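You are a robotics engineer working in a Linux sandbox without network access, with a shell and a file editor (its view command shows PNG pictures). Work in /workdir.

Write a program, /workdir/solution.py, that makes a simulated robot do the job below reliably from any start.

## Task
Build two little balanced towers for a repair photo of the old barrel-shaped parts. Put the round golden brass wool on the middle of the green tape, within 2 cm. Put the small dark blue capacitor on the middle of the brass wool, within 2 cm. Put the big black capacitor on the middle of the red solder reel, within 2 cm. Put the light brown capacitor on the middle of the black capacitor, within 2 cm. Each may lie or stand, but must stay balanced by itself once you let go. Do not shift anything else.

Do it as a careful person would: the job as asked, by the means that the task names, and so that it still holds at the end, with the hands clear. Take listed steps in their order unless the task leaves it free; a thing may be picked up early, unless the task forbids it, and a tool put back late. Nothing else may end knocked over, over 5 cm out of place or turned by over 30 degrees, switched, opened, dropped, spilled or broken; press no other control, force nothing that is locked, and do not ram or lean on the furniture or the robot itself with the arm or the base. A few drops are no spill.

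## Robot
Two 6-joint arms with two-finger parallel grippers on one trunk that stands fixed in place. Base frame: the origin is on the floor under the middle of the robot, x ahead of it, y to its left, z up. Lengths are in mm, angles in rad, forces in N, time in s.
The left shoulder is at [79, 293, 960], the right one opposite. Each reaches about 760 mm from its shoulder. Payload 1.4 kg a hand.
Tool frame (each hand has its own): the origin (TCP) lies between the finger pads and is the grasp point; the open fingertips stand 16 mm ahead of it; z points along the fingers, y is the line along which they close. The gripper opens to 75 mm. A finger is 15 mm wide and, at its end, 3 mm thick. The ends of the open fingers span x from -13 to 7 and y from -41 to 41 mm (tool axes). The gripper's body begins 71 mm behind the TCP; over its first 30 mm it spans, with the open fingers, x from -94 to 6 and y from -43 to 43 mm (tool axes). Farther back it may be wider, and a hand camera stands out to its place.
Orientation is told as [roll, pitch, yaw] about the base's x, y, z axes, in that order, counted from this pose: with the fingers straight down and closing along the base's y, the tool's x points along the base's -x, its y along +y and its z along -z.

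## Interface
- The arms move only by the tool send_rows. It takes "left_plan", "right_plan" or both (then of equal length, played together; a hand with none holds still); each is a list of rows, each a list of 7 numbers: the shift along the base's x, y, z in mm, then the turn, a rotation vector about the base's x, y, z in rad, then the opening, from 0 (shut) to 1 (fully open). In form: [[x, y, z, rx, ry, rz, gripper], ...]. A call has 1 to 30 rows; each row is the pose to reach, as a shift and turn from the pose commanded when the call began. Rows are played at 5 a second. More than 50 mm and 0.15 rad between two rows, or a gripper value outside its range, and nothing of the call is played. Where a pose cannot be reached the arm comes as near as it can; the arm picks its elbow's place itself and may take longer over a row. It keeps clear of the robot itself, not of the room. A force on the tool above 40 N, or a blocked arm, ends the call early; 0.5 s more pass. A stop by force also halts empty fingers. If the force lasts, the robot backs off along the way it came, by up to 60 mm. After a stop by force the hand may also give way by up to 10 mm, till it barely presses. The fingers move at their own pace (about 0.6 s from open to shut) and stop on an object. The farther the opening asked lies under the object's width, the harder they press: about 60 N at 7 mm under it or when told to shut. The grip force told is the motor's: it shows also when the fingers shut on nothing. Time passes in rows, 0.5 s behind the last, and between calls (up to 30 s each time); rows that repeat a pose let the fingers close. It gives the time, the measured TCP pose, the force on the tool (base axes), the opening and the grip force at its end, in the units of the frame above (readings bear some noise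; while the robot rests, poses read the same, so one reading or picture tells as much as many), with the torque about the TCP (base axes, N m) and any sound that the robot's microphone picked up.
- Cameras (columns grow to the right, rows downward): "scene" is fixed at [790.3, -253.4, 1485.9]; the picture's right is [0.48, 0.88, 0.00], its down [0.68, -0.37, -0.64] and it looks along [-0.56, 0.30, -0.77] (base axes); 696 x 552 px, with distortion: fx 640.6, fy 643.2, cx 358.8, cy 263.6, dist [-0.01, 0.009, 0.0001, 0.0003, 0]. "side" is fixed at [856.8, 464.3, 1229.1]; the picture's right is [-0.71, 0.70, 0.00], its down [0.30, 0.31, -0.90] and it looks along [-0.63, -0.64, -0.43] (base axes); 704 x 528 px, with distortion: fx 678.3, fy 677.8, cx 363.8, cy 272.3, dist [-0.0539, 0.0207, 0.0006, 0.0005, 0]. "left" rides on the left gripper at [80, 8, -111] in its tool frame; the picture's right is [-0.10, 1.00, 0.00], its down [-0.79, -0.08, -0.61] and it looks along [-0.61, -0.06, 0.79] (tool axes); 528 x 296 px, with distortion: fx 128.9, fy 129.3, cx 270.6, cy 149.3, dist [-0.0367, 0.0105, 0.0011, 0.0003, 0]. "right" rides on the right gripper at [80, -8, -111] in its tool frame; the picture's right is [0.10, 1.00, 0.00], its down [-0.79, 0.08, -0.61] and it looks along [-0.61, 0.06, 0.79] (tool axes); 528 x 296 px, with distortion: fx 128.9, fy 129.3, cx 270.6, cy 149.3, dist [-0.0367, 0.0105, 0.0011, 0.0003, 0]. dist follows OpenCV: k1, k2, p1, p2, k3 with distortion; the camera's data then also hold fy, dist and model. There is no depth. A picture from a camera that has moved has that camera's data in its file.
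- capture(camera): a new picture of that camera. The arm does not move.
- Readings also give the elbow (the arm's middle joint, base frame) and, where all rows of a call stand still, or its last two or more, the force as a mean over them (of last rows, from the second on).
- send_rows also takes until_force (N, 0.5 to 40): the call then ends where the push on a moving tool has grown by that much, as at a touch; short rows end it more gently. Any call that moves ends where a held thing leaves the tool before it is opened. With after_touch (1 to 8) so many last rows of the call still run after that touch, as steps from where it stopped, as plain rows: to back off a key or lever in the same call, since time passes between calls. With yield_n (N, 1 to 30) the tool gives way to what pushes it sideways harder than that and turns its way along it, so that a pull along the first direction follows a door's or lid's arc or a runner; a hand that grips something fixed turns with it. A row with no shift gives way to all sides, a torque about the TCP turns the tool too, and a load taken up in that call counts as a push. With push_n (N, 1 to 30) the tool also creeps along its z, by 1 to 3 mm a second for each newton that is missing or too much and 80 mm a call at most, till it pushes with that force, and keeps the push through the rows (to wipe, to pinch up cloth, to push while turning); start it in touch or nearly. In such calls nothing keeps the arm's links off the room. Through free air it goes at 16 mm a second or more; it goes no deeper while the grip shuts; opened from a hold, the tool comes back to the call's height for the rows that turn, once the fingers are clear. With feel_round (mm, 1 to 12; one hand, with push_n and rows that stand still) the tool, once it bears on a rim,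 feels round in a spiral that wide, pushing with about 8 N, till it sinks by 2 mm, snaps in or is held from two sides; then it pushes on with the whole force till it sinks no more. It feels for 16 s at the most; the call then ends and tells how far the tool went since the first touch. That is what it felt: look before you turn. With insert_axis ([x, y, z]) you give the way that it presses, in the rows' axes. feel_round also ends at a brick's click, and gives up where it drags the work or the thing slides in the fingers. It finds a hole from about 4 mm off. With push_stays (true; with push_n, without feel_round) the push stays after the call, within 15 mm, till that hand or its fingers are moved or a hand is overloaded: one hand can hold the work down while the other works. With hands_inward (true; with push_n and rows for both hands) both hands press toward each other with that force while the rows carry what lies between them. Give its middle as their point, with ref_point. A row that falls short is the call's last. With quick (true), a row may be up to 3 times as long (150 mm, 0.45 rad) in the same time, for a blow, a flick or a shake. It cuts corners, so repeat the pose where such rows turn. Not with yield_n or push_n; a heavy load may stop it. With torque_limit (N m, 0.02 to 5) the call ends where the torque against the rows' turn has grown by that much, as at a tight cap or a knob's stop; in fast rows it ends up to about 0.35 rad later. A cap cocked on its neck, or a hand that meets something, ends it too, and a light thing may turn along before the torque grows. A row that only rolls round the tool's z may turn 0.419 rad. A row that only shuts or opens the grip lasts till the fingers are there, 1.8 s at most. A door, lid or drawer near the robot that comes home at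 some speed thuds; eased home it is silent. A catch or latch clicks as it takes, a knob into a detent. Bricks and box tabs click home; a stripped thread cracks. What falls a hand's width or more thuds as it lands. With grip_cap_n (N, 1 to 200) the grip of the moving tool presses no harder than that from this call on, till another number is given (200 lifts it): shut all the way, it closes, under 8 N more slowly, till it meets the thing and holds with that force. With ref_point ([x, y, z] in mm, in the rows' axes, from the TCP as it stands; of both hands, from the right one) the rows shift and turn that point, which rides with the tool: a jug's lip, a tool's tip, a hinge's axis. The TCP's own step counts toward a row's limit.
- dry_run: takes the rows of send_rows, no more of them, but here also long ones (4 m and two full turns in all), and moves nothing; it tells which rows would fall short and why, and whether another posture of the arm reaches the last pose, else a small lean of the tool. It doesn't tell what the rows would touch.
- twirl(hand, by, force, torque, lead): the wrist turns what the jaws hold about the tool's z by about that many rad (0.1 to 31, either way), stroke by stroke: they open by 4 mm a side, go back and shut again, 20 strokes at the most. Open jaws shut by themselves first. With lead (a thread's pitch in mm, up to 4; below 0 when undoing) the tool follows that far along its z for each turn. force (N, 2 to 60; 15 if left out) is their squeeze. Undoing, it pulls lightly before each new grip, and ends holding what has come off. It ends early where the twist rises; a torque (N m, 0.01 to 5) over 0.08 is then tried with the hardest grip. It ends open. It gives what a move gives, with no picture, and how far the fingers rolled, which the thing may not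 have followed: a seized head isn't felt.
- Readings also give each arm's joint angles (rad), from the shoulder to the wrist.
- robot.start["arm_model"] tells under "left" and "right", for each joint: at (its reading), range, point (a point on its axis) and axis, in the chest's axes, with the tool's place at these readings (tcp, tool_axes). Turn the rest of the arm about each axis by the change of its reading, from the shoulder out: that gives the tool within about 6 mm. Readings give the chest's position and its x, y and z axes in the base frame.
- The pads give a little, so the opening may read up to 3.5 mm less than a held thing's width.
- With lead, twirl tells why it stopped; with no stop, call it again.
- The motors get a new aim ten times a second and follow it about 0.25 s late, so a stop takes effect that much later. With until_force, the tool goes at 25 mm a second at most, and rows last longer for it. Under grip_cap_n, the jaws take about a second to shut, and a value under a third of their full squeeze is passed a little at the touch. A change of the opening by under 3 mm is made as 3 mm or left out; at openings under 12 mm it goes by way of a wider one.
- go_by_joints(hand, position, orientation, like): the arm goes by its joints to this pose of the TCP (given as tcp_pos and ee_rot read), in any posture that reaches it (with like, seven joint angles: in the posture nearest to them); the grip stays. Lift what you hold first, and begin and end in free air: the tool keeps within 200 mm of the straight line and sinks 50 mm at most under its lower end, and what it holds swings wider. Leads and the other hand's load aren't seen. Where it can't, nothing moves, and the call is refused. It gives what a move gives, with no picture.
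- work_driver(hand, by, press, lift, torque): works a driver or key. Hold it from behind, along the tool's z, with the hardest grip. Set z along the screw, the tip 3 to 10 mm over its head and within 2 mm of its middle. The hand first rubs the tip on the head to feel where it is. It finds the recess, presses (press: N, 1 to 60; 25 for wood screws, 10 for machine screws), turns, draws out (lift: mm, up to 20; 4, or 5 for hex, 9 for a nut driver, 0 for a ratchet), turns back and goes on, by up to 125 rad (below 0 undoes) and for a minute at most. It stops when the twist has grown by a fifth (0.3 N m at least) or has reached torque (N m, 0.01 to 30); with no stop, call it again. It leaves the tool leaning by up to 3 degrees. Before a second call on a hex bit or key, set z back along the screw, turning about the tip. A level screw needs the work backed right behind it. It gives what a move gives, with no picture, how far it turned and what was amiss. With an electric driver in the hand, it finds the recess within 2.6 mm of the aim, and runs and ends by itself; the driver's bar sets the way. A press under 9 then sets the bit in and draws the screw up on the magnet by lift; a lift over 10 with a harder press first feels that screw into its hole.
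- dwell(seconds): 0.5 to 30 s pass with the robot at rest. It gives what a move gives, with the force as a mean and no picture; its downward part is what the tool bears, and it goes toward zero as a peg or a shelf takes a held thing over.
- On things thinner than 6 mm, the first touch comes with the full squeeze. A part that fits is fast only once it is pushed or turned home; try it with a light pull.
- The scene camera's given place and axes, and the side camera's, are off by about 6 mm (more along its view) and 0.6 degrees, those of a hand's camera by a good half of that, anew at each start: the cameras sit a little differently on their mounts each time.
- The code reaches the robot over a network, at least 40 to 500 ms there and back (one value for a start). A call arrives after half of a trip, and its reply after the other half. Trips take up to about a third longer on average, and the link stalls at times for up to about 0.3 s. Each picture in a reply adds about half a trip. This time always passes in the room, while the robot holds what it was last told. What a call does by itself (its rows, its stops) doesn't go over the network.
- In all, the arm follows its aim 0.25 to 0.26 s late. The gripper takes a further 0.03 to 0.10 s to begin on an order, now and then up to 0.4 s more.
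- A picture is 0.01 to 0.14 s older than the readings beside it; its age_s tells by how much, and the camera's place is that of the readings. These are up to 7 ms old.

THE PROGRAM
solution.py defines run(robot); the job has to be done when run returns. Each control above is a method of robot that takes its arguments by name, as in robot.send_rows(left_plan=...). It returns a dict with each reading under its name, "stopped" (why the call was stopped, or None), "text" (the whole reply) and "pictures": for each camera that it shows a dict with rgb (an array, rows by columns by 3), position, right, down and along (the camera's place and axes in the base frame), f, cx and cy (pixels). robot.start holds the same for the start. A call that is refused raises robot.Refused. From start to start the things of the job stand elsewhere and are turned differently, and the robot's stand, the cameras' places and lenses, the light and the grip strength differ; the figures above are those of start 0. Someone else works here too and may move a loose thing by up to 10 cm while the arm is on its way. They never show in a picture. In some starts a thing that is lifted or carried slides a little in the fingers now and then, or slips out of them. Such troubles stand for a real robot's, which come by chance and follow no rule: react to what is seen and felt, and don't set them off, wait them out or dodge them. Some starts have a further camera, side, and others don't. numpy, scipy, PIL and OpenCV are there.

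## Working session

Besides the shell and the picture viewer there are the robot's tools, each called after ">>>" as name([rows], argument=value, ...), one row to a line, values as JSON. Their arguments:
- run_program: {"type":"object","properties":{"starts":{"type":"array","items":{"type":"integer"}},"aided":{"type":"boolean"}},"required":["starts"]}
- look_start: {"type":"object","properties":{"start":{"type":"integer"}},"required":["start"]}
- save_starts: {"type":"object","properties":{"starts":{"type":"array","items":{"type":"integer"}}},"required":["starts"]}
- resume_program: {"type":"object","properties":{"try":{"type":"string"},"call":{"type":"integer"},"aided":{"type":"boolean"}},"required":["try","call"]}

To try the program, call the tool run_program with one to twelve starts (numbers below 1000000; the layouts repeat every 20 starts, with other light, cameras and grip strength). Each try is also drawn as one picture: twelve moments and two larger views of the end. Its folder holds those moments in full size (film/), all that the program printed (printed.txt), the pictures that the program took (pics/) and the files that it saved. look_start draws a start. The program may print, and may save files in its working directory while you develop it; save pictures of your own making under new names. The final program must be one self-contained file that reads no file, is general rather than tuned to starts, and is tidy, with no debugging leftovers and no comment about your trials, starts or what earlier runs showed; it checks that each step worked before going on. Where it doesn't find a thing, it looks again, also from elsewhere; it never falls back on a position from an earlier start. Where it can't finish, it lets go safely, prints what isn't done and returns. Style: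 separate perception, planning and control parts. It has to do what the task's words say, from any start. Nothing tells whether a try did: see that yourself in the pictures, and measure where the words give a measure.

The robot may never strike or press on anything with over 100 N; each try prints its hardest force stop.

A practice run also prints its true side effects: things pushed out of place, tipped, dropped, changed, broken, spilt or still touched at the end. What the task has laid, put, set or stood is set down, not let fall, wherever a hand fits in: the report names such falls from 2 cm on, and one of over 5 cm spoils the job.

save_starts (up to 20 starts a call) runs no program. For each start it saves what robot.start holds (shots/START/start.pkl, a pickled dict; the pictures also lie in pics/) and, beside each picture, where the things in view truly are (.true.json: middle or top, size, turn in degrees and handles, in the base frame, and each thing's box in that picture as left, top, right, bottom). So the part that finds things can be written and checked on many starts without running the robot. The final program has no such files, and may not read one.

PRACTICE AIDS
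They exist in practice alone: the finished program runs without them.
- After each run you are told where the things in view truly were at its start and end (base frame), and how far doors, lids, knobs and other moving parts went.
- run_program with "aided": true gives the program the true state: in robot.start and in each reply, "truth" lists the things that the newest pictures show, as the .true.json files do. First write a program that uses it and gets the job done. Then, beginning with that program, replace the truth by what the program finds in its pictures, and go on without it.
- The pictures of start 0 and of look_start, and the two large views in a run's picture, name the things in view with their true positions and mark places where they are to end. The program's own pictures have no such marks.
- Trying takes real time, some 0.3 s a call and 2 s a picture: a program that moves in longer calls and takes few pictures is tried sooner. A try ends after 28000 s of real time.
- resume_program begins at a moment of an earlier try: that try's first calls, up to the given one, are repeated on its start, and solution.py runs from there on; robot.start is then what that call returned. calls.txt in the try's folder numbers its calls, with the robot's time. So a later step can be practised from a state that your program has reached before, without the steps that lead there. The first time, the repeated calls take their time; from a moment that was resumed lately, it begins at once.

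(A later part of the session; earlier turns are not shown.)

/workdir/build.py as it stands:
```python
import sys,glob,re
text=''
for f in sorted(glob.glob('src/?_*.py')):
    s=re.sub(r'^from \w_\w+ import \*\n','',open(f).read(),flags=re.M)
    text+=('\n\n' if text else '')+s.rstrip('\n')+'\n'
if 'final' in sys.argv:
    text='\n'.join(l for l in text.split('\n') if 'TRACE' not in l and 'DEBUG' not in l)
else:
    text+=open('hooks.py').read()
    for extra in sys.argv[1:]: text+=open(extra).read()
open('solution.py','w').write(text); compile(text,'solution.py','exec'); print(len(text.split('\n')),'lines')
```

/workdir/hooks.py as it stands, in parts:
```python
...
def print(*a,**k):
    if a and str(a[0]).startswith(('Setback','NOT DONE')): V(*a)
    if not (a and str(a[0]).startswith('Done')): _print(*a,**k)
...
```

View /workdir/v/m.png

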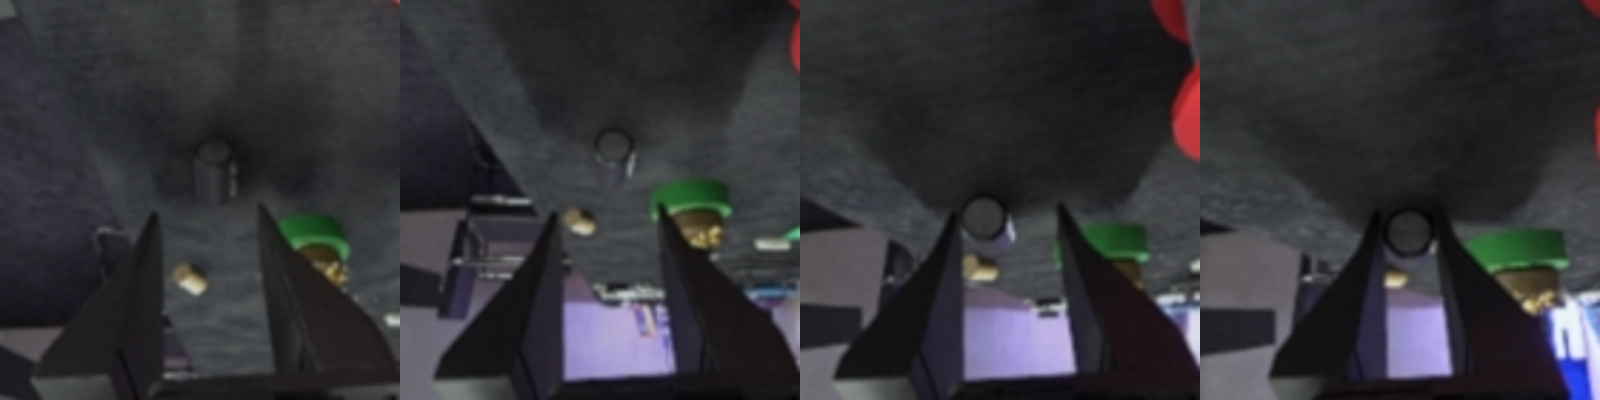

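```bash
cd /workdir; python3 build.py
```

```text
1758 lines
```

>>> run_program(starts=[308,301], aided=true)

```text
start 308: the program ran to its end; ended at 259 s after 151 calls; force stops 0; side effects: none; picture: runs/038_start308/film.png
truly, at the start (base frame, mm): brass wool middle [425.0, -102.0, 794.0], turned -144.0 degrees; insulating tape middle [462.0, -202.0, 789.0], turned -23.0 degrees; dark blue capacitor middle [507.0, 75.0, 788.0], turned -28.0 degrees; big black capacitor middle [489.0, 152.0, 791.0], turned -112.0 degrees; reel of solder wire middle [540.0, -26.0, 794.0], turned -102.0 degrees; bulged brown capacitor middle [426.0, -38.0, 789.0], turned -8.0 degrees; cement resistor middle [650.0, -320.0, 784.0], turned -20.0 degrees; green penlight cell middle [640.0, 30.0, 787.0], turned -66.0 degrees
truly, at the end (base frame, mm): brass wool middle [460.0, -204.0, 813.0], turned -164.0 degrees; insulating tape middle [462.0, -202.0, 789.0], turned -23.0 degrees; dark blue capacitor middle [463.0, -205.0, 836.0], turned -51.0 degrees; big black capacitor middle [536.0, -16.0, 819.0], turned 150.0 degrees; reel of solder wire middle [540.0, -26.0, 794.0], turned -102.0 degrees; bulged brown capacitor middle [536.0, -16.0, 839.0], turned -31.0 degrees; dusting brush middle [637.0, 440.0, 788.0], turned -89.0 degrees; cement resistor middle [650.0, -320.0, 784.0], turned -20.0 degrees
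truly, parts that move: soldering station switch turns from -12 (shut) to 12 (open) degrees: -12 at the start, -12 to -12 on the way, -12 at the end; desk fan speed dial turns from 0 (shut) to 120 (open) degrees: 0 at the start, 0 to 0 on the way, 0 at the end; desk fan vanes turns from 0 (shut) to 180 (open) degrees: 0 at the start, 0 to 0 on the way, 0 at the end

start 301: the program ran to its end; ended at 209 s after 144 calls; force stops 0; side effects: none; picture: runs/038_start301/film.png
truly, at the start (base frame, mm): brass wool middle [512.0, -114.0, 794.0], turned -55.0 degrees; insulating tape middle [478.0, 3.0, 789.0], turned 26.0 degrees; dark blue capacitor middle [315.0, -26.0, 788.0], turned -61.0 degrees; big black capacitor middle [326.0, 73.0, 791.0], turned 178.0 degrees; reel of solder wire middle [418.0, 121.0, 794.0], turned 56.0 degrees; bulged brown capacitor middle [334.0, -127.0, 789.0], turned 95.0 degrees; pliers middle [597.0, 211.0, 788.0], turned -106.0 degrees; green penlight cell middle [590.0, 30.0, 787.0], turned -66.0 degrees; white penlight cell middle [598.0, -32.0, 787.0], turned -138.0 degrees; green timing board middle [630.0, -210.0, 785.0], turned -90.0 degrees; cement resistor middle [600.0, -320.0, 784.0], turned -20.0 degrees; flux brush middle [685.0, 200.0, 788.0], turned -77.0 degrees; cross screwdriver middle [675.0, -15.0, 795.0], turned -107.0 degrees; dusting brush middle [587.0, 440.0, 788.0], turned -89.0 degrees
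truly, at the end (base frame, mm): brass wool middle [476.0, 2.0, 813.0], turned -35.0 degrees; insulating tape middle [478.0, 3.0, 789.0], turned 26.0 degrees; dark blue capacitor middle [471.0, 6.0, 836.0], turned -40.0 degrees; big black capacitor middle [418.0, 109.0, 819.0], turned 150.0 degrees; reel of solder wire middle [418.0, 121.0, 794.0], turned 56.0 degrees; bulged brown capacitor middle [413.0, 112.0, 839.0], turned 150.0 degrees; dusting brush middle [587.0, 440.0, 788.0], turned -89.0 degrees; sponge middle [560.0, 640.0, 796.0]; cement resistor middle [600.0, -320.0, 784.0], turned -20.0 degrees; pliers middle [597.0, 211.0, 788.0], turned -106.0 degrees
truly, parts that move: flux remover spray trigger turns from 0 (shut) to 20 (open) degrees: -0 at the start, -0 to -0 on the way, -0 at the end; desk fan speed dial turns from 0 (shut) to 120 (open) degrees: 0 at the start, 0 to 0 on the way, 0 at the end; desk fan vanes turns from 0 (shut) to 180 (open) degrees: 0 at the start, 0 to 0 on the way, 0 at the end
   recover wool right True [589.7 -98.6 793.5] None roll -47 true [ 589.  -102.   791.7]
Setback: the brass wool has been moved.
```

```bash
cd /workdir && for r in 038_start308 038_start301; do grep -E "let go|laid|PLAN" runs/$r/verb.txt | cut -c1-170; done; awk '/PLAN blue/,/laid blue/' runs/038_start308/verb.txt | grep -E "est |^#" | cut -c1-190 | tail -32
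```

```text
PLAN wool tape ('right', 'cost 0.0 lean 15 head 30', 'tape') call 6
   let go wool est [-2.4 -0.5 -1. ] true [-2.3 -1.6 -0.3] tilt 0 held [-4.2  0.   9.4] call 32
   laid wool est [-1.4 -1.6  0.1] true [-2.3 -1.6 -0.3] tilt 0 roll -37 known True
PLAN blue wool ('left', 'cost 2.4 lean 45 head -29', 'wool') call 37
   let go blue est [ 3.3  0.4 -1.3] true [4.4 1.6 0.3] tilt 0 held [-0.8  0.  13.9] call 69
   laid blue est [ 3.9  1.2 -0.1] true [4.4 1.6 0.3] tilt 0 roll -0 known True
PLAN black reel ('left', 'cost 1.6 lean 30 head 69', 'reel') call 75
   let go black est [ 0.2 -0.7 -0.8] true [-0.9 -1.5  0. ] tilt 0 held [-0.7  0.   8.4] call 105
   laid black est [-1.1 -0.3 -0.1] true [-0.9 -1.5  0. ] tilt 0 roll -0 known True
PLAN brown black ('left', 'cost 0.7 lean 30 head -7', 'black') call 110
   let go brown est [ 0.9  0.2 -1.3] true [ 2.  0. -0.] tilt 0 held [-0.2  0.   9.5] call 147
   laid brown est [0.8 0.5 0.3] true [2. 0. 0.] tilt 0 roll 0 known True
PLAN wool tape ('right', 'cost 0.1 lean 20 head 20', 'tape') call 6
PLAN wool tape ('right', 'cost 0.6 lean 30 head 20', 'tape') call 13
   let go wool est [-1.9  0.6  0. ] true [-2.2  0.5 -0.3] tilt 0 held [-4.5  0.  12.3] call 41
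   laid wool est [-1.  -0.5  0.1] true [-2.2  0.5 -0.3] tilt 0 roll -16 known True
PLAN blue wool ('left', 'cost 0.1 lean 20 head -60', 'wool') call 46
   let go blue est [-2.2 -1.3 -2.4] true [-4.7 -0.1  0.3] tilt 0 held [-2.6  0.  13.3] call 73
   laid blue est [-6.2  0.1 -0. ] true [-4.7 -0.1  0.3] tilt 0 roll -0 known True
PLAN black reel ('left', 'cost 0.2 lean 15 head -1', 'reel') call 77
   let go black est [ 0.6 -0.6  2.3] true [-2.8  0.6 -0. ] tilt 0 held [-1.2  0.   8.2] call 109
   laid black est [-0.2  0.2 -0.2] true [-2.8  0.6  0. ] tilt 0 roll 0 known True
PLAN brown black ('left', 'cost 0.1 lean 15 head -84', 'black') call 113
   let go brown est [-2.7 -0.1 -3. ] true [-3.8  0.1  0. ] tilt 0 held [-3.3  0.  10.7] call 141
   laid brown est [-2.4  0.6  0. ] true [-3.8  0.1  0. ] tilt 0 roll -0 known True
#45 l 4 [-0.4  0.2 -2.6] [0. 0. 0.] -> [497.6  76.  803.4] F [0.4, 0.2, 1.1] w 34.2 
#46 l 4 [-0.6  0.3 -3.3] [0.1 0.1 0. ] -> [497.4  75.9 801.2] F [0.6, 1.2, 1.7] w 34.2 
#47 l 4 [ 0.2 -0.1 -2. ] [-0.1 -0.1 -0. ] -> [497.6  75.7 801. ] F [0.4, 1.6, 2.8] w 34.2 
#48 l 1 [0. 0. 2.] [0. 0. 0.] -> [497.6  75.8 801.1] F [-0.5, 1.4, 2.0] w 34.2 
#49 l 3 [0. 0. 0.] [0. 0. 0.] -> [497.5  75.  801. ] F [-1.9, 1.9, 2.1] w 15.5 
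#50 capture left
#51 l 5 [ 6.4 -3.2 44. ] [-0.8 -1.5 -0. ] -> [498.3  75.6 830.1] F [3.2, -1.4, -4.0] w 15.5 
#52 l 2 [ 0.  0. 24.] [0. 0. 0.] -> [498.9  74.2 854. ] F [-0.5, 0.6, -2.7] w 15.5 
#53 l 14 [ -60.4 -257.6   20.7] [ -1.1  -0.3 -21.2] -> [ 441.1 -184.1  886. ] F [-8.6, 10.7, -0.6] w 15.5 
#54 capture left
   seen ['tape', 'wool'] err [ 2.6  8.4 -4.6  2.8  0.4  0.4] held [-0.8  0.  13.9] est [-20.8   5.1  33.6] true [-18.6   5.4  34.3] tilt 2
#55 l 4 [  9.3 -19.6 -15.4] [0.1 0.1 0.1] -> [ 450.5 -202.6  872.6] F [-5.8, 7.8, 0.6] w 15.5 
#56 capture left
   seen ['tape', 'wool'] err [ 2.9  8.5 -5.5  2.4  0.2  0.2] held [-0.8  0.  13.9] est [ 0.1  0.6 19.3] true [ 2.3  0.7 20.3] tilt 2
#57 l 2 [ 1.5  1.1 -8. ] [ 0.5  1.6 -0.2] -> [ 451.1 -202.6  865.4] F [-1.5, 2.1, 0.1] w 15.5 
#58 capture left
   seen ['tape', 'wool'] err [ 0.8  7.  -6.   2.8 -0.6  0.3] held [-0.8  0.  13.9] est [ 0.2 -1.5 11.3] true [ 1.8 -1.4 12.3] tilt 1
#59 l 2 [ 1.   4.1 -8.7] [ 0.4  0.2 -0.2] -> [ 453.  -200.5  859.2] F [-0.2, -1.3, 1.1] w 15.5 
#60 l 2 [ 0.2 -4.7 22.9] [-1.2 -1.   0.2] -> [ 451.8 -200.3  862.5] F [-2.7, 3.4, -1.4] w 15.5 
#61 l 4 [  0.5  -0.5 -16.7] [ 0.7  0.5 -0. ] -> [ 452.9 -204.2  863. ] F [-5.0, 6.4, 0.6] w 15.5 
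#62 l 4 [0.5 3.2 7.6] [-0.7 -0.6 -0.1] -> [ 451.4 -199.6  854.8] F [4.0, -5.6, -1.1] w 15.5 
#63 l 4 [ -1.5   1.9 -16. ] [ 1.   0.8 -0. ] -> [ 452.6 -202.1  853.6] F [2.3, -4.3, 0.6] w 15.5 
#64 l 4 [ 0.5 -0.7 -5.7] [-0.1 -0.1  0. ] -> [ 454.4 -203.2  853.3] F [1.3, -2.2, 2.0] w 15.5 
#65 l 4 [ 0.4 -0.5 -3.2] [-0.1 -0.1  0. ] -> [ 454.4 -203.4  853.2] F [0.1, -1.2, 2.4] w 15.5 
#66 l 1 [0.  0.  3.2] [0. 0. 0.] -> [ 454.6 -203.2  853.5] F [1.2, -1.5, 0.3] w 15.5 
#67 capture left
   seen ['tape', 'wool'] err [ 0.7  6.6 -6.5  2.7 -0.6  0.3] held [-0.8  0.  13.9] est [ 3.3  0.5 -1. ] true [4.4 1.6 0.3] tilt 1
#68 l 3 [0. 0. 0.] [0. 0. 0.] -> [ 454.5 -203.3  853.2] F [1.6, -0.6, 1.2] w 34.3 
   let go blue est [ 3.3  0.4 -1.3] true [4.4 1.6 0.3] tilt 0 held [-0.8  0.  13.9] call 69
#69 l 5 [ 3.5 -4.5 57.8] [-1.5 -1.2  0. ] -> [ 455.4 -203.1  888.6] F [-1.1, 1.2, -2.6] w 34.3 
#70 capture left
   laid blue est [ 3.9  1.2 -0.1] true [4.4 1.6 0.3] tilt 0 roll -0 known True
```

```bash
cd /workdir && python3 - <<'E'
import glob,re,numpy as np
D={}
for f in sorted(glob.glob('runs/0[1-3]*/verb.txt')):
    if f[5:8]<'014': continue
    for m in re.finditer(r'let go (\w+) est \[(.*?)\] true \[(.*?)\] tilt (\d+)',open(f).read()):
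        e,t=(np.array(m[i].split(),float) for i in(2,3))
        if int(m[4])<10 and np.abs(t).max()<15: D.setdefault(m[1],[]).append((*e,*t))
for n,v in D.items():
    a=np.array(v); d=a[:,3:]-a[:,:3]
    print(n,len(a),'est',a[:,:2].mean(0).round(1),a[:,:2].std(0).round(1),'true',a[:,3:5].mean(0).round(1),a[:,3:5].std(0).round(1),'diff',d.mean(0).round(1),d.std(0).round(1),'slope',np.polyfit(a[:,0],a[:,3],1).round(2),'d0~est z',np.corrcoef(d[:,0],a[:,2])[0,1].round(2))
a=np.array(D['blue']); print(a[np.argsort(a[:,0])][:,[0,3]].tolist())
E
```

```text
wool 52 est [-2.4 -0. ] [1.9 0.7] true [-1.5 -0.8] [2.3 1. ] diff [ 0.9 -0.8  1.2] [2.  1.  2.3] slope [0.69 0.17] d0~est z -0.17
blue 47 est [-0.9 -0.4] [2.7 0.8] true [-0.6 -0.6] [2.8 1.1] diff [ 0.3 -0.2  0.4] [3.2 0.8 2.1] slope [ 0.32 -0.36] d0~est z -0.0
black 33 est [-1.4  0.9] [2.  1.5] true [-1.3  0.7] [3.1 1.4] diff [ 0.1 -0.2 -0.3] [2.4 1.5 1.6] slope [1.01 0.11] d0~est z 0.22
brown 32 est [-0.8  0.2] [2.  0.8] true [-1.8  0.3] [3.1 0.9] diff [-1.   0.1  1.1] [2.9 0.7 1.5] slope [ 0.62 -1.35] d0~est z 0.38
[[-6.0, -3.3], [-4.8, -4.7], [-4.8, -3.6], [-4.6, 5.3], [-4.5, -2.5], [-4.3, -2.7], [-3.6, -1.1], [-3.6, -1.7], [-3.4, -2.5], [-2.9, -1.9], [-2.7, -0.1], [-2.4, -3.6], [-2.3, 0.4], [-2.2, -0.5], [-2.2, 3.2], [-2.2, -2.2], [-2.2, -4.7], [-2.0, -0.5], [-1.8, 1.5], [-1.7, -4.4], [-1.6, -0.1], [-1.3, -3.9], [-1.2, 1.4], [-1.2, 1.1], [-1.1, -1.1], [-1.1, 1.7], [-1.0, -4.6], [-0.9, 0.1], [-0.7, 0.3], [-0.6, 2.1], [-0.2, 0.1], [-0.0, -0.1], [0.0, -3.1], [0.2, 1.7], [0.2, 3.9], [0.5, 1.8], [0.6, -4.5], [0.7, -0.2], [1.0, -0.4], [1.5, -0.3], [2.3, -1.3], [2.5, -8.0], [3.3, 3.8], [3.3, 4.4], [3.7, 1.1], [6.4, 3.5], [6.6, -0.3]]
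```

```bash
cd /workdir && python3 build.py final && awk 'length>120{print FILENAME": "FNR}' solution.py; grep -n -E "TRACE|DEBUG|truth|open\(|pickle" solution.py; diff old/solution_035.py solution.py; cp solution.py old/solution_039.py; rm -rf old/src_ctx8; cp -r src old/src_ctx8
```

```text
1668 lines
263c263
< TINTED, DIM = {"blue"}, 0.85
---
> TINTED, DIM = {"wool", "blue"}, 0.85
431c431
<         With its stripe out of sight, a tinted barrel differs from the mat by little but its tint.
---
>         With no white stripe in sight, a dark thing differs from a shadow by little but its tint.
```

>>> run_program(starts=[420,421,422,423,424,425,426,427,428,429])

```text
start 420: the program ran to its end; ended at 202 s after 131 calls; force stops 0; side effects: none; picture: runs/039_start420/film.png
truly, at the start (base frame, mm): brass wool middle [407.0, -119.0, 794.0], turned -109.0 degrees; insulating tape middle [498.0, -146.0, 789.0], turned 173.0 degrees; dark blue capacitor middle [461.0, 140.0, 788.0], turned 165.0 degrees; big black capacitor middle [396.0, 77.0, 791.0], turned 25.0 degrees; reel of solder wire middle [510.0, -25.0, 794.0], turned 8.0 degrees; bulged brown capacitor middle [514.0, 119.0, 789.0], turned 108.0 degrees; green penlight cell middle [640.0, 80.0, 787.0], turned -66.0 degrees; white penlight cell middle [648.0, 18.0, 787.0], turned -138.0 degrees; pliers middle [647.0, 261.0, 788.0], turned -106.0 degrees; green timing board middle [680.0, -160.0, 785.0], turned -90.0 degrees; cement resistor middle [650.0, -270.0, 784.0], turned -20.0 degrees
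truly, at the end (base frame, mm): brass wool middle [495.0, -148.0, 813.0], turned -121.0 degrees; insulating tape middle [498.0, -146.0, 789.0], turned 173.0 degrees; dark blue capacitor middle [495.0, -148.0, 836.0], turned 130.0 degrees; big black capacitor middle [503.0, -33.0, 819.0], turned -39.0 degrees; reel of solder wire middle [510.0, -25.0, 794.0], turned 8.0 degrees; bulged brown capacitor middle [502.0, -31.0, 839.0], turned 140.0 degrees; dusting brush middle [637.0, 490.0, 788.0], turned -89.0 degrees
truly, parts that move: test socket switch turns from -12 (shut) to 12 (open) degrees: 12 at the start, 12 to 12 on the way, 12 at the end; soldering station switch turns from -12 (shut) to 12 (open) degrees: -12 at the start, -12 to -12 on the way, -12 at the end; desk fan speed dial turns from 0 (shut) to 120 (open) degrees: 0 at the start, 0 to 0 on the way, 0 at the end; flux remover spray trigger turns from 0 (shut) to 20 (open) degrees: -0 at the start, -0 to -0 on the way, -0 at the end
Done: the brass wool on the middle of the green tape.
Done: the dark blue capacitor on the middle of the brass wool.
Done: the big black capacitor on the middle of the red reel.
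Done: the light brown capacitor on the middle of the big black capacitor.

start 421: the program ran to its end; ended at 228 s after 160 calls; force stops 0; side effects: none; picture: runs/039_start421/film.png
truly, at the start (base frame, mm): brass wool middle [512.0, -114.0, 794.0], turned -55.0 degrees; insulating tape middle [478.0, 3.0, 789.0], turned 26.0 degrees; dark blue capacitor middle [315.0, -26.0, 788.0], turned -61.0 degrees; big black capacitor middle [326.0, 73.0, 791.0], turned 178.0 degrees; reel of solder wire middle [418.0, 121.0, 794.0], turned 56.0 degrees; bulged brown capacitor middle [334.0, -127.0, 789.0], turned 95.0 degrees; green penlight cell middle [590.0, 30.0, 787.0], turned -66.0 degrees; pliers middle [597.0, 211.0, 788.0], turned -106.0 degrees; white penlight cell middle [598.0, -32.0, 787.0], turned -138.0 degrees; cement resistor middle [600.0, -320.0, 784.0], turned -20.0 degrees; soldering iron cord middle [663.0, -471.0, 786.0]; flux brush middle [685.0, 200.0, 788.0], turned -77.0 degrees; test socket switch middle [320.0, -800.0, 690.0], turned to 12.0 degrees (shut -12.0, open 12.0); cross screwdriver middle [675.0, -15.0, 795.0], turned -107.0 degrees
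truly, at the end (base frame, mm): brass wool middle [478.0, 4.0, 813.0], turned -34.0 degrees; insulating tape middle [478.0, 3.0, 789.0], turned 26.0 degrees; dark blue capacitor middle [476.0, 8.0, 836.0], turned -40.0 degrees; big black capacitor middle [419.0, 110.0, 819.0], turned 150.0 degrees; reel of solder wire middle [418.0, 121.0, 794.0], turned 56.0 degrees; bulged brown capacitor middle [413.0, 116.0, 839.0], turned 151.0 degrees; dusting brush middle [587.0, 440.0, 788.0], turned -89.0 degrees; sponge middle [560.0, 640.0, 796.0]; cement resistor middle [600.0, -320.0, 784.0], turned -20.0 degrees; pliers middle [597.0, 211.0, 788.0], turned -106.0 degrees; soldering iron cord middle [663.0, -471.0, 786.0]
truly, parts that move: test socket switch turns from -12 (shut) to 12 (open) degrees: 12 at the start, 12 to 12 on the way, 12 at the end; desk fan speed dial turns from 0 (shut) to 120 (open) degrees: 0 at the start, 0 to 0 on the way, 0 at the end; desk fan vanes turns from 0 (shut) to 180 (open) degrees: 0 at the start, 0 to 0 on the way, 0 at the end
Done: the brass wool on the middle of the green tape.
Done: the dark blue capacitor on the middle of the brass wool.
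Done: the big black capacitor on the middle of the red reel.
Done: the light brown capacitor on the middle of the big black capacitor.

start 422: the program ran to its end; ended at 223 s after 148 calls; force stops 0; side effects: none; picture: runs/039_start422/film.png
truly, at the start (base frame, mm): brass wool middle [446.0, -199.0, 794.0], turned -176.0 degrees; insulating tape middle [560.0, -183.0, 789.0], turned -94.0 degrees; dark blue capacitor middle [540.0, 80.0, 788.0], turned 50.0 degrees; big black capacitor middle [512.0, 147.0, 791.0], turned 12.0 degrees; reel of solder wire middle [590.0, 166.0, 794.0], turned 173.0 degrees; bulged brown capacitor middle [417.0, 167.0, 789.0], turned 169.0 degrees; pliers middle [697.0, 261.0, 788.0], turned -106.0 degrees; green penlight cell middle [690.0, 80.0, 787.0], turned -66.0 degrees; test socket switch middle [420.0, -750.0, 690.0], turned to 12.0 degrees (shut -12.0, open 12.0)
truly, at the end (base frame, mm): brass wool middle [557.0, -186.0, 813.0], turned 172.0 degrees; insulating tape middle [560.0, -183.0, 789.0], turned -94.0 degrees; dark blue capacitor middle [561.0, -186.0, 836.0], turned 10.0 degrees; big black capacitor middle [603.0, 173.0, 819.0], turned -9.0 degrees; reel of solder wire middle [590.0, 166.0, 794.0], turned 173.0 degrees; bulged brown capacitor middle [599.0, 173.0, 839.0], turned 171.0 degrees
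truly, parts that move: test socket switch turns from -12 (shut) to 12 (open) degrees: 12 at the start, 12 to 12 on the way, 12 at the end; soldering station switch turns from -12 (shut) to 12 (open) degrees: -12 at the start, -12 to -12 on the way, -12 at the end; temperature dial turns from -120 (shut) to 120 (open) degrees: -120 at the start, -120 to -120 on the way, -120 at the end; desk fan speed dial turns from 0 (shut) to 120 (open) degrees: 0 at the start, 0 to 0 on the way, 0 at the end; desk fan vanes turns from 0 (shut) to 180 (open) degrees: 0 at the start, 0 to 0 on the way, 0 at the end
Setback: the brass wool has been moved.
Done: the brass wool on the middle of the green tape.
Done: the dark blue capacitor on the middle of the brass wool.
Done: the big black capacitor on the middle of the red reel.
Done: the light brown capacitor on the middle of the big black capacitor.

start 423: the program ran to its end; ended at 246 s after 139 calls; force stops 0; side effects: none; picture: runs/039_start423/film.png
truly, at the start (base frame, mm): brass wool middle [476.0, -113.0, 794.0], turned -115.0 degrees; insulating tape middle [506.0, -23.0, 789.0], turned -44.0 degrees; dark blue capacitor middle [453.0, 177.0, 788.0], turned 31.0 degrees; big black capacitor middle [405.0, 46.0, 791.0], turned -5.0 degrees; reel of solder wire middle [558.0, 155.0, 794.0], turned 83.0 degrees; bulged brown capacitor middle [397.0, 117.0, 789.0], turned 59.0 degrees; test socket switch middle [370.0, -700.0, 690.0], turned to 12.0 degrees (shut -12.0, open 12.0); green penlight cell middle [640.0, 130.0, 787.0], turned -66.0 degrees; spare cord plug middle [525.0, -704.0, 787.0], turned -90.0 degrees; brass spring middle [407.0, -802.0, 805.0], turned 118.0 degrees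; rosin stick middle [436.0, -799.0, 808.0], turned -92.0 degrees; white penlight cell middle [648.0, 68.0, 787.0], turned -138.0 degrees
truly, at the end (base frame, mm): brass wool middle [505.0, -24.0, 813.0], turned -105.0 degrees; insulating tape middle [506.0, -23.0, 789.0], turned -44.0 degrees; dark blue capacitor middle [500.0, -21.0, 836.0], turned -40.0 degrees; big black capacitor middle [565.0, 144.0, 819.0], turned -20.0 degrees; reel of solder wire middle [558.0, 154.0, 794.0], turned 83.0 degrees; bulged brown capacitor middle [563.0, 144.0, 839.0], turned -20.0 degrees; spare cord plug middle [525.0, -704.0, 787.0], turned -90.0 degrees; dusting brush middle [637.0, 540.0, 788.0], turned -89.0 degrees; brass spring middle [407.0, -802.0, 805.0], turned 118.0 degrees; pliers middle [647.0, 311.0, 788.0], turned -106.0 degrees; rosin stick middle [436.0, -799.0, 808.0], turned -92.0 degrees
truly, parts that move: test socket switch turns from -12 (shut) to 12 (open) degrees: 12 at the start, 12 to 12 on the way, 12 at the end; soldering station switch turns from -12 (shut) to 12 (open) degrees: -12 at the start, -12 to -12 on the way, -12 at the end; desk fan speed dial turns from 0 (shut) to 120 (open) degrees: 0 at the start, 0 to 0 on the way, 0 at the end; desk fan vanes turns from 0 (shut) to 180 (open) degrees: 0 at the start, 0 to 0 on the way, 0 at the end
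Done: the brass wool on the middle of the green tape.
Done: the dark blue capacitor on the middle of the brass wool.
Done: the big black capacitor on the middle of the red reel.
Done: the light brown capacitor on the middle of the big black capacitor.

start 424: the program ran to its end; ended at 218 s after 143 calls; force stops 0; side effects: none; picture: runs/039_start424/film.png
truly, at the start (base frame, mm): brass wool middle [487.0, -172.0, 794.0], turned -3.0 degrees; insulating tape middle [615.0, -135.0, 789.0], turned -30.0 degrees; dark blue capacitor middle [534.0, -104.0, 788.0], turned 21.0 degrees; big black capacitor middle [426.0, 158.0, 791.0], turned 63.0 degrees; reel of solder wire middle [562.0, 162.0, 794.0], turned -144.0 degrees; bulged brown capacitor middle [456.0, 84.0, 789.0], turned 103.0 degrees; pliers middle [697.0, 261.0, 788.0], turned -106.0 degrees; green penlight cell middle [690.0, 80.0, 787.0], turned -66.0 degrees; white penlight cell middle [698.0, 18.0, 787.0], turned -138.0 degrees; test socket switch middle [420.0, -750.0, 690.0], turned to 12.0 degrees (shut -12.0, open 12.0)
truly, at the end (base frame, mm): brass wool middle [615.0, -136.0, 813.0], turned -35.0 degrees; insulating tape middle [615.0, -135.0, 789.0], turned -30.0 degrees; dark blue capacitor middle [614.0, -137.0, 836.0], turned 21.0 degrees; big black capacitor middle [565.0, 173.0, 819.0], turned -10.0 degrees; reel of solder wire middle [562.0, 162.0, 794.0], turned -143.0 degrees; bulged brown capacitor middle [563.0, 175.0, 839.0], turned 169.0 degrees
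truly, parts that move: test socket switch turns from -12 (shut) to 12 (open) degrees: 12 at the start, 12 to 12 on the way, 12 at the end; soldering station switch turns from -12 (shut) to 12 (open) degrees: -12 at the start, -12 to -12 on the way, -12 at the end; flux remover spray trigger turns from 0 (shut) to 20 (open) degrees: -0 at the start, -0 to -0 on the way, -0 at the end; desk fan speed dial turns from 0 (shut) to 120 (open) degrees: 0 at the start, 0 to 0 on the way, 0 at the end; desk fan vanes turns from 0 (shut) to 180 (open) degrees: 0 at the start, 0 to 0 on the way, 0 at the end
Setback: the brass wool does not lie as it did.
Done: the brass wool on the middle of the green tape.
Done: the dark blue capacitor on the middle of the brass wool.
Done: the big black capacitor on the middle of the red reel.
Done: the light brown capacitor on the middle of the big black capacitor.

start 425: the program ran to its end; ended at 236 s after 147 calls; force stops 0; side effects: none; picture: runs/039_start425/film.png
truly, at the start (base frame, mm): brass wool middle [335.0, -189.0, 794.0], turned 133.0 degrees; insulating tape middle [487.0, -28.0, 789.0], turned -77.0 degrees; dark blue capacitor middle [395.0, 72.0, 788.0], turned -67.0 degrees; big black capacitor middle [388.0, 187.0, 791.0], turned -60.0 degrees; reel of solder wire middle [468.0, 72.0, 794.0], turned -83.0 degrees; bulged brown capacitor middle [310.0, -32.0, 789.0], turned 80.0 degrees; pliers middle [597.0, 261.0, 788.0], turned -106.0 degrees; green penlight cell middle [590.0, 80.0, 787.0], turned -66.0 degrees; white penlight cell middle [598.0, 18.0, 787.0], turned -138.0 degrees; flux brush middle [685.0, 250.0, 788.0], turned -77.0 degrees; cross screwdriver middle [675.0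, 35.0, 795.0], turned -107.0 degrees; dusting brush middle [587.0, 490.0, 788.0], turned -89.0 degrees; green timing board middle [630.0, -160.0, 785.0], turned -90.0 degrees; cement resistor middle [600.0, -270.0, 784.0], turned -20.0 degrees
truly, at the end (base frame, mm): brass wool middle [486.0, -31.0, 813.0], turned 149.0 degrees; insulating tape middle [487.0, -28.0, 789.0], turned -77.0 degrees; dark blue capacitor middle [484.0, -29.0, 836.0], turned -39.0 degrees; big black capacitor middle [462.0, 81.0, 819.0], turned -30.0 degrees; reel of solder wire middle [468.0, 72.0, 794.0], turned -83.0 degrees; bulged brown capacitor middle [457.0, 83.0, 839.0], turned 151.0 degrees; dusting brush middle [587.0, 490.0, 788.0], turned -89.0 degrees; pliers middle [597.0, 261.0, 788.0], turned -106.0 degrees; sponge middle [560.0, 690.0, 796.0]; spare cord plug middle [475.0, -754.0, 787.0], turned -90.0 degrees; cement resistor middle [600.0, -270.0, 784.0], turned -20.0 degrees; soldering iron cord middle [663.0, -421.0, 786.0]
truly, parts that move: test socket switch turns from -12 (shut) to 12 (open) degrees: 12 at the start, 12 to 12 on the way, 12 at the end; desk fan speed dial turns from 0 (shut) to 120 (open) degrees: 0 at the start, 0 to 0 on the way, 0 at the end; top drawer chest drawer slides from 0 (shut) to 315 (open) mm: 0 at the start, 0 to 0 on the way, 0 at the end; desk fan vanes turns from 0 (shut) to 180 (open) degrees: 0 at the start, 0 to 0 on the way, 0 at the end
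Setback: the brass wool has been moved.
Done: the brass wool on the middle of the green tape.
Done: the dark blue capacitor on the middle of the brass wool.
Done: the big black capacitor on the middle of the red reel.
Done: the light brown capacitor on the middle of the big black capacitor.

start 426: the program ran to its end; ended at 258 s after 152 calls; force stops 0; side effects: none; picture: runs/039_start426/film.png
truly, at the start (base frame, mm): brass wool middle [505.0, -189.0, 794.0], turned 87.0 degrees; insulating tape middle [598.0, -92.0, 789.0], turned -90.0 degrees; dark blue capacitor middle [512.0, -26.0, 788.0], turned -79.0 degrees; big black capacitor middle [570.0, 98.0, 791.0], turned 166.0 degrees; reel of solder wire middle [573.0, -1.0, 794.0], turned -93.0 degrees; bulged brown capacitor middle [502.0, -91.0, 789.0], turned -146.0 degrees; green penlight cell middle [690.0, 30.0, 787.0], turned -66.0 degrees; pliers middle [697.0, 211.0, 788.0], turned -106.0 degrees
truly, at the end (base frame, mm): brass wool middle [598.0, -92.0, 813.0], turned 96.0 degrees; insulating tape middle [598.0, -92.0, 789.0], turned -90.0 degrees; dark blue capacitor middle [601.0, -93.0, 836.0], turned -161.0 degrees; big black capacitor middle [566.0, 11.0, 819.0], turned 179.0 degrees; reel of solder wire middle [573.0, -1.0, 794.0], turned -93.0 degrees; bulged brown capacitor middle [556.0, 11.0, 839.0], turned 179.0 degrees
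truly, parts that move: desk fan speed dial turns from 0 (shut) to 120 (open) degrees: 0 at the start, 0 to 0 on the way, 0 at the end; flux remover spray trigger turns from 0 (shut) to 20 (open) degrees: -0 at the start, -0 to -0 on the way, -0 at the end; desk fan vanes turns from 0 (shut) to 180 (open) degrees: 0 at the start, 0 to 0 on the way, 0 at the end
Done: the brass wool on the middle of the green tape.
Done: the dark blue capacitor on the middle of the brass wool.
Done: the big black capacitor on the middle of the red reel.
Done: the light brown capacitor on the middle of the big black capacitor.

start 427: the program ran to its end; ended at 204 s after 137 calls; force stops 0; side effects: none; picture: runs/039_start427/film.png
truly, at the start (base frame, mm): brass wool middle [444.0, -186.0, 794.0], turned -20.0 degrees; insulating tape middle [539.0, -57.0, 789.0], turned -84.0 degrees; dark blue capacitor middle [567.0, -129.0, 788.0], turned -99.0 degrees; big black capacitor middle [504.0, 24.0, 791.0], turned 106.0 degrees; reel of solder wire middle [582.0, 58.0, 794.0], turned -2.0 degrees; bulged brown capacitor middle [448.0, -114.0, 789.0], turned -62.0 degrees; test socket switch middle [420.0, -750.0, 690.0], turned to 12.0 degrees (shut -12.0, open 12.0)
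truly, at the end (base frame, mm): brass wool middle [540.0, -58.0, 813.0], turned -10.0 degrees; insulating tape middle [539.0, -57.0, 789.0], turned -84.0 degrees; dark blue capacitor middle [542.0, -56.0, 836.0], turned -152.0 degrees; big black capacitor middle [574.0, 51.0, 819.0], turned 150.0 degrees; reel of solder wire middle [582.0, 58.0, 794.0], turned -2.0 degrees; bulged brown capacitor middle [575.0, 51.0, 839.0], turned -31.0 degrees
truly, parts that move: test socket switch turns from -12 (shut) to 12 (open) degrees: 12 at the start, 12 to 12 on the way, 12 at the end; desk fan speed dial turns from 0 (shut) to 120 (open) degrees: 0 at the start, 0 to 0 on the way, 0 at the end; soldering station switch turns from -12 (shut) to 12 (open) degrees: -12 at the start, -12 to -12 on the way, -12 at the end; temperature dial turns from -120 (shut) to 120 (open) degrees: -120 at the start, -120 to -120 on the way, -120 at the end; flux remover spray trigger turns from 0 (shut) to 20 (open) degrees: -0 at the start, -0 to -0 on the way, -0 at the end; desk fan vanes turns from 0 (shut) to 180 (open) degrees: 0 at the start, 0 to 0 on the way, 0 at the end
Done: the brass wool on the middle of the green tape.
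Done: the dark blue capacitor on the middle of the brass wool.
Done: the big black capacitor on the middle of the red reel.
Done: the light brown capacitor on the middle of the big black capacitor.

start 428: the program ran to its end; ended at 221 s after 142 calls; force stops 0; side effects: none; picture: runs/039_start428/film.png
truly, at the start (base frame, mm): brass wool middle [425.0, -102.0, 794.0], turned -144.0 degrees; insulating tape middle [462.0, -202.0, 789.0], turned -23.0 degrees; dark blue capacitor middle [507.0, 75.0, 788.0], turned -28.0 degrees; big black capacitor middle [489.0, 152.0, 791.0], turned -112.0 degrees; reel of solder wire middle [540.0, -26.0, 794.0], turned -102.0 degrees; bulged brown capacitor middle [426.0, -38.0, 789.0], turned -8.0 degrees; pliers middle [647.0, 211.0, 788.0], turned -106.0 degrees; green penlight cell middle [640.0, 30.0, 787.0], turned -66.0 degrees; white penlight cell middle [648.0, -32.0, 787.0], turned -138.0 degrees; cement resistor middle [650.0, -320.0, 784.0], turned -20.0 degrees
truly, at the end (base frame, mm): brass wool middle [461.0, -203.0, 813.0], turned -164.0 degrees; insulating tape middle [462.0, -202.0, 789.0], turned -23.0 degrees; dark blue capacitor middle [461.0, -201.0, 836.0], turned -50.0 degrees; big black capacitor middle [535.0, -16.0, 819.0], turned 151.0 degrees; reel of solder wire middle [540.0, -26.0, 794.0], turned -102.0 degrees; bulged brown capacitor middle [534.0, -13.0, 839.0], turned -30.0 degrees; dusting brush middle [637.0, 440.0, 788.0], turned -89.0 degrees; sponge middle [610.0, 640.0, 796.0]
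truly, parts that move: soldering station switch turns from -12 (shut) to 12 (open) degrees: -12 at the start, -12 to -12 on the way, -12 at the end; desk fan speed dial turns from 0 (shut) to 120 (open) degrees: 0 at the start, 0 to 0 on the way, 0 at the end; desk fan vanes turns from 0 (shut) to 180 (open) degrees: 0 at the start, 0 to 0 on the way, 0 at the end
Done: the brass wool on the middle of the green tape.
Done: the dark blue capacitor on the middle of the brass wool.
Done: the big black capacitor on the middle of the red reel.
Done: the light brown capacitor on the middle of the big black capacitor.

start 429: the program ran to its end; ended at 242 s after 136 calls; force stops 0; side effects: none; picture: runs/039_start429/film.png
truly, at the start (base frame, mm): brass wool middle [469.0, -185.0, 794.0], turned -54.0 degrees; insulating tape middle [513.0, -61.0, 789.0], turned -92.0 degrees; dark blue capacitor middle [489.0, 126.0, 788.0], turned 136.0 degrees; big black capacitor middle [465.0, 180.0, 791.0], turned 5.0 degrees; reel of solder wire middle [541.0, 49.0, 794.0], turned -69.0 degrees; bulged brown capacitor middle [379.0, 159.0, 789.0], turned -84.0 degrees; test socket switch middle [370.0, -750.0, 690.0], turned to 12.0 degrees (shut -12.0, open 12.0); cement resistor middle [650.0, -270.0, 784.0], turned -20.0 degrees; pliers middle [647.0, 261.0, 788.0], turned -106.0 degrees; spare cord plug middle [525.0, -754.0, 787.0], turned -90.0 degrees; green penlight cell middle [640.0, 80.0, 787.0], turned -66.0 degrees
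truly, at the end (base frame, mm): brass wool middle [511.0, -64.0, 813.0], turned -43.0 degrees; insulating tape middle [513.0, -61.0, 789.0], turned -92.0 degrees; dark blue capacitor middle [511.0, -65.0, 836.0], turned 139.0 degrees; big black capacitor middle [529.0, 57.0, 819.0], turned -31.0 degrees; reel of solder wire middle [541.0, 49.0, 794.0], turned -69.0 degrees; bulged brown capacitor middle [530.0, 56.0, 839.0], turned -31.0 degrees; dusting brush middle [637.0, 490.0, 788.0], turned -89.0 degrees
truly, parts that move: test socket switch turns from -12 (shut) to 12 (open) degrees: 12 at the start, 12 to 12 on the way, 12 at the end; soldering station switch turns from -12 (shut) to 12 (open) degrees: -12 at the start, -12 to -12 on the way, -12 at the end; desk fan speed dial turns from 0 (shut) to 120 (open) degrees: 0 at the start, 0 to 0 on the way, 0 at the end; top drawer chest drawer slides from 0 (shut) to 315 (open) mm: 0 at the start, 0 to 0 on the way, 0 at the end; desk fan vanes turns from 0 (shut) to 180 (open) degrees: 0 at the start, 0 to 0 on the way, 0 at the end
Done: the brass wool on the middle of the green tape.
Done: the dark blue capacitor on the middle of the brass wool.
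Done: the big black capacitor on the middle of the red reel.
Done: the light brown capacitor on the middle of the big black capacitor.
```

```bash
cd /workdir; cmp solution.py old/solution_039.py && echo same; wc -l solution.py; grep -n -i -E "open\(|imwrite|truth|pickle|np\.load|start [0-9]" solution.py | head; ls runs | tail -12
```

```text
same
1667 solution.py
038_start301
038_start308
039_start420
039_start421
039_start422
039_start423
039_start424
039_start425
039_start426
039_start427
039_start428
039_start429
```

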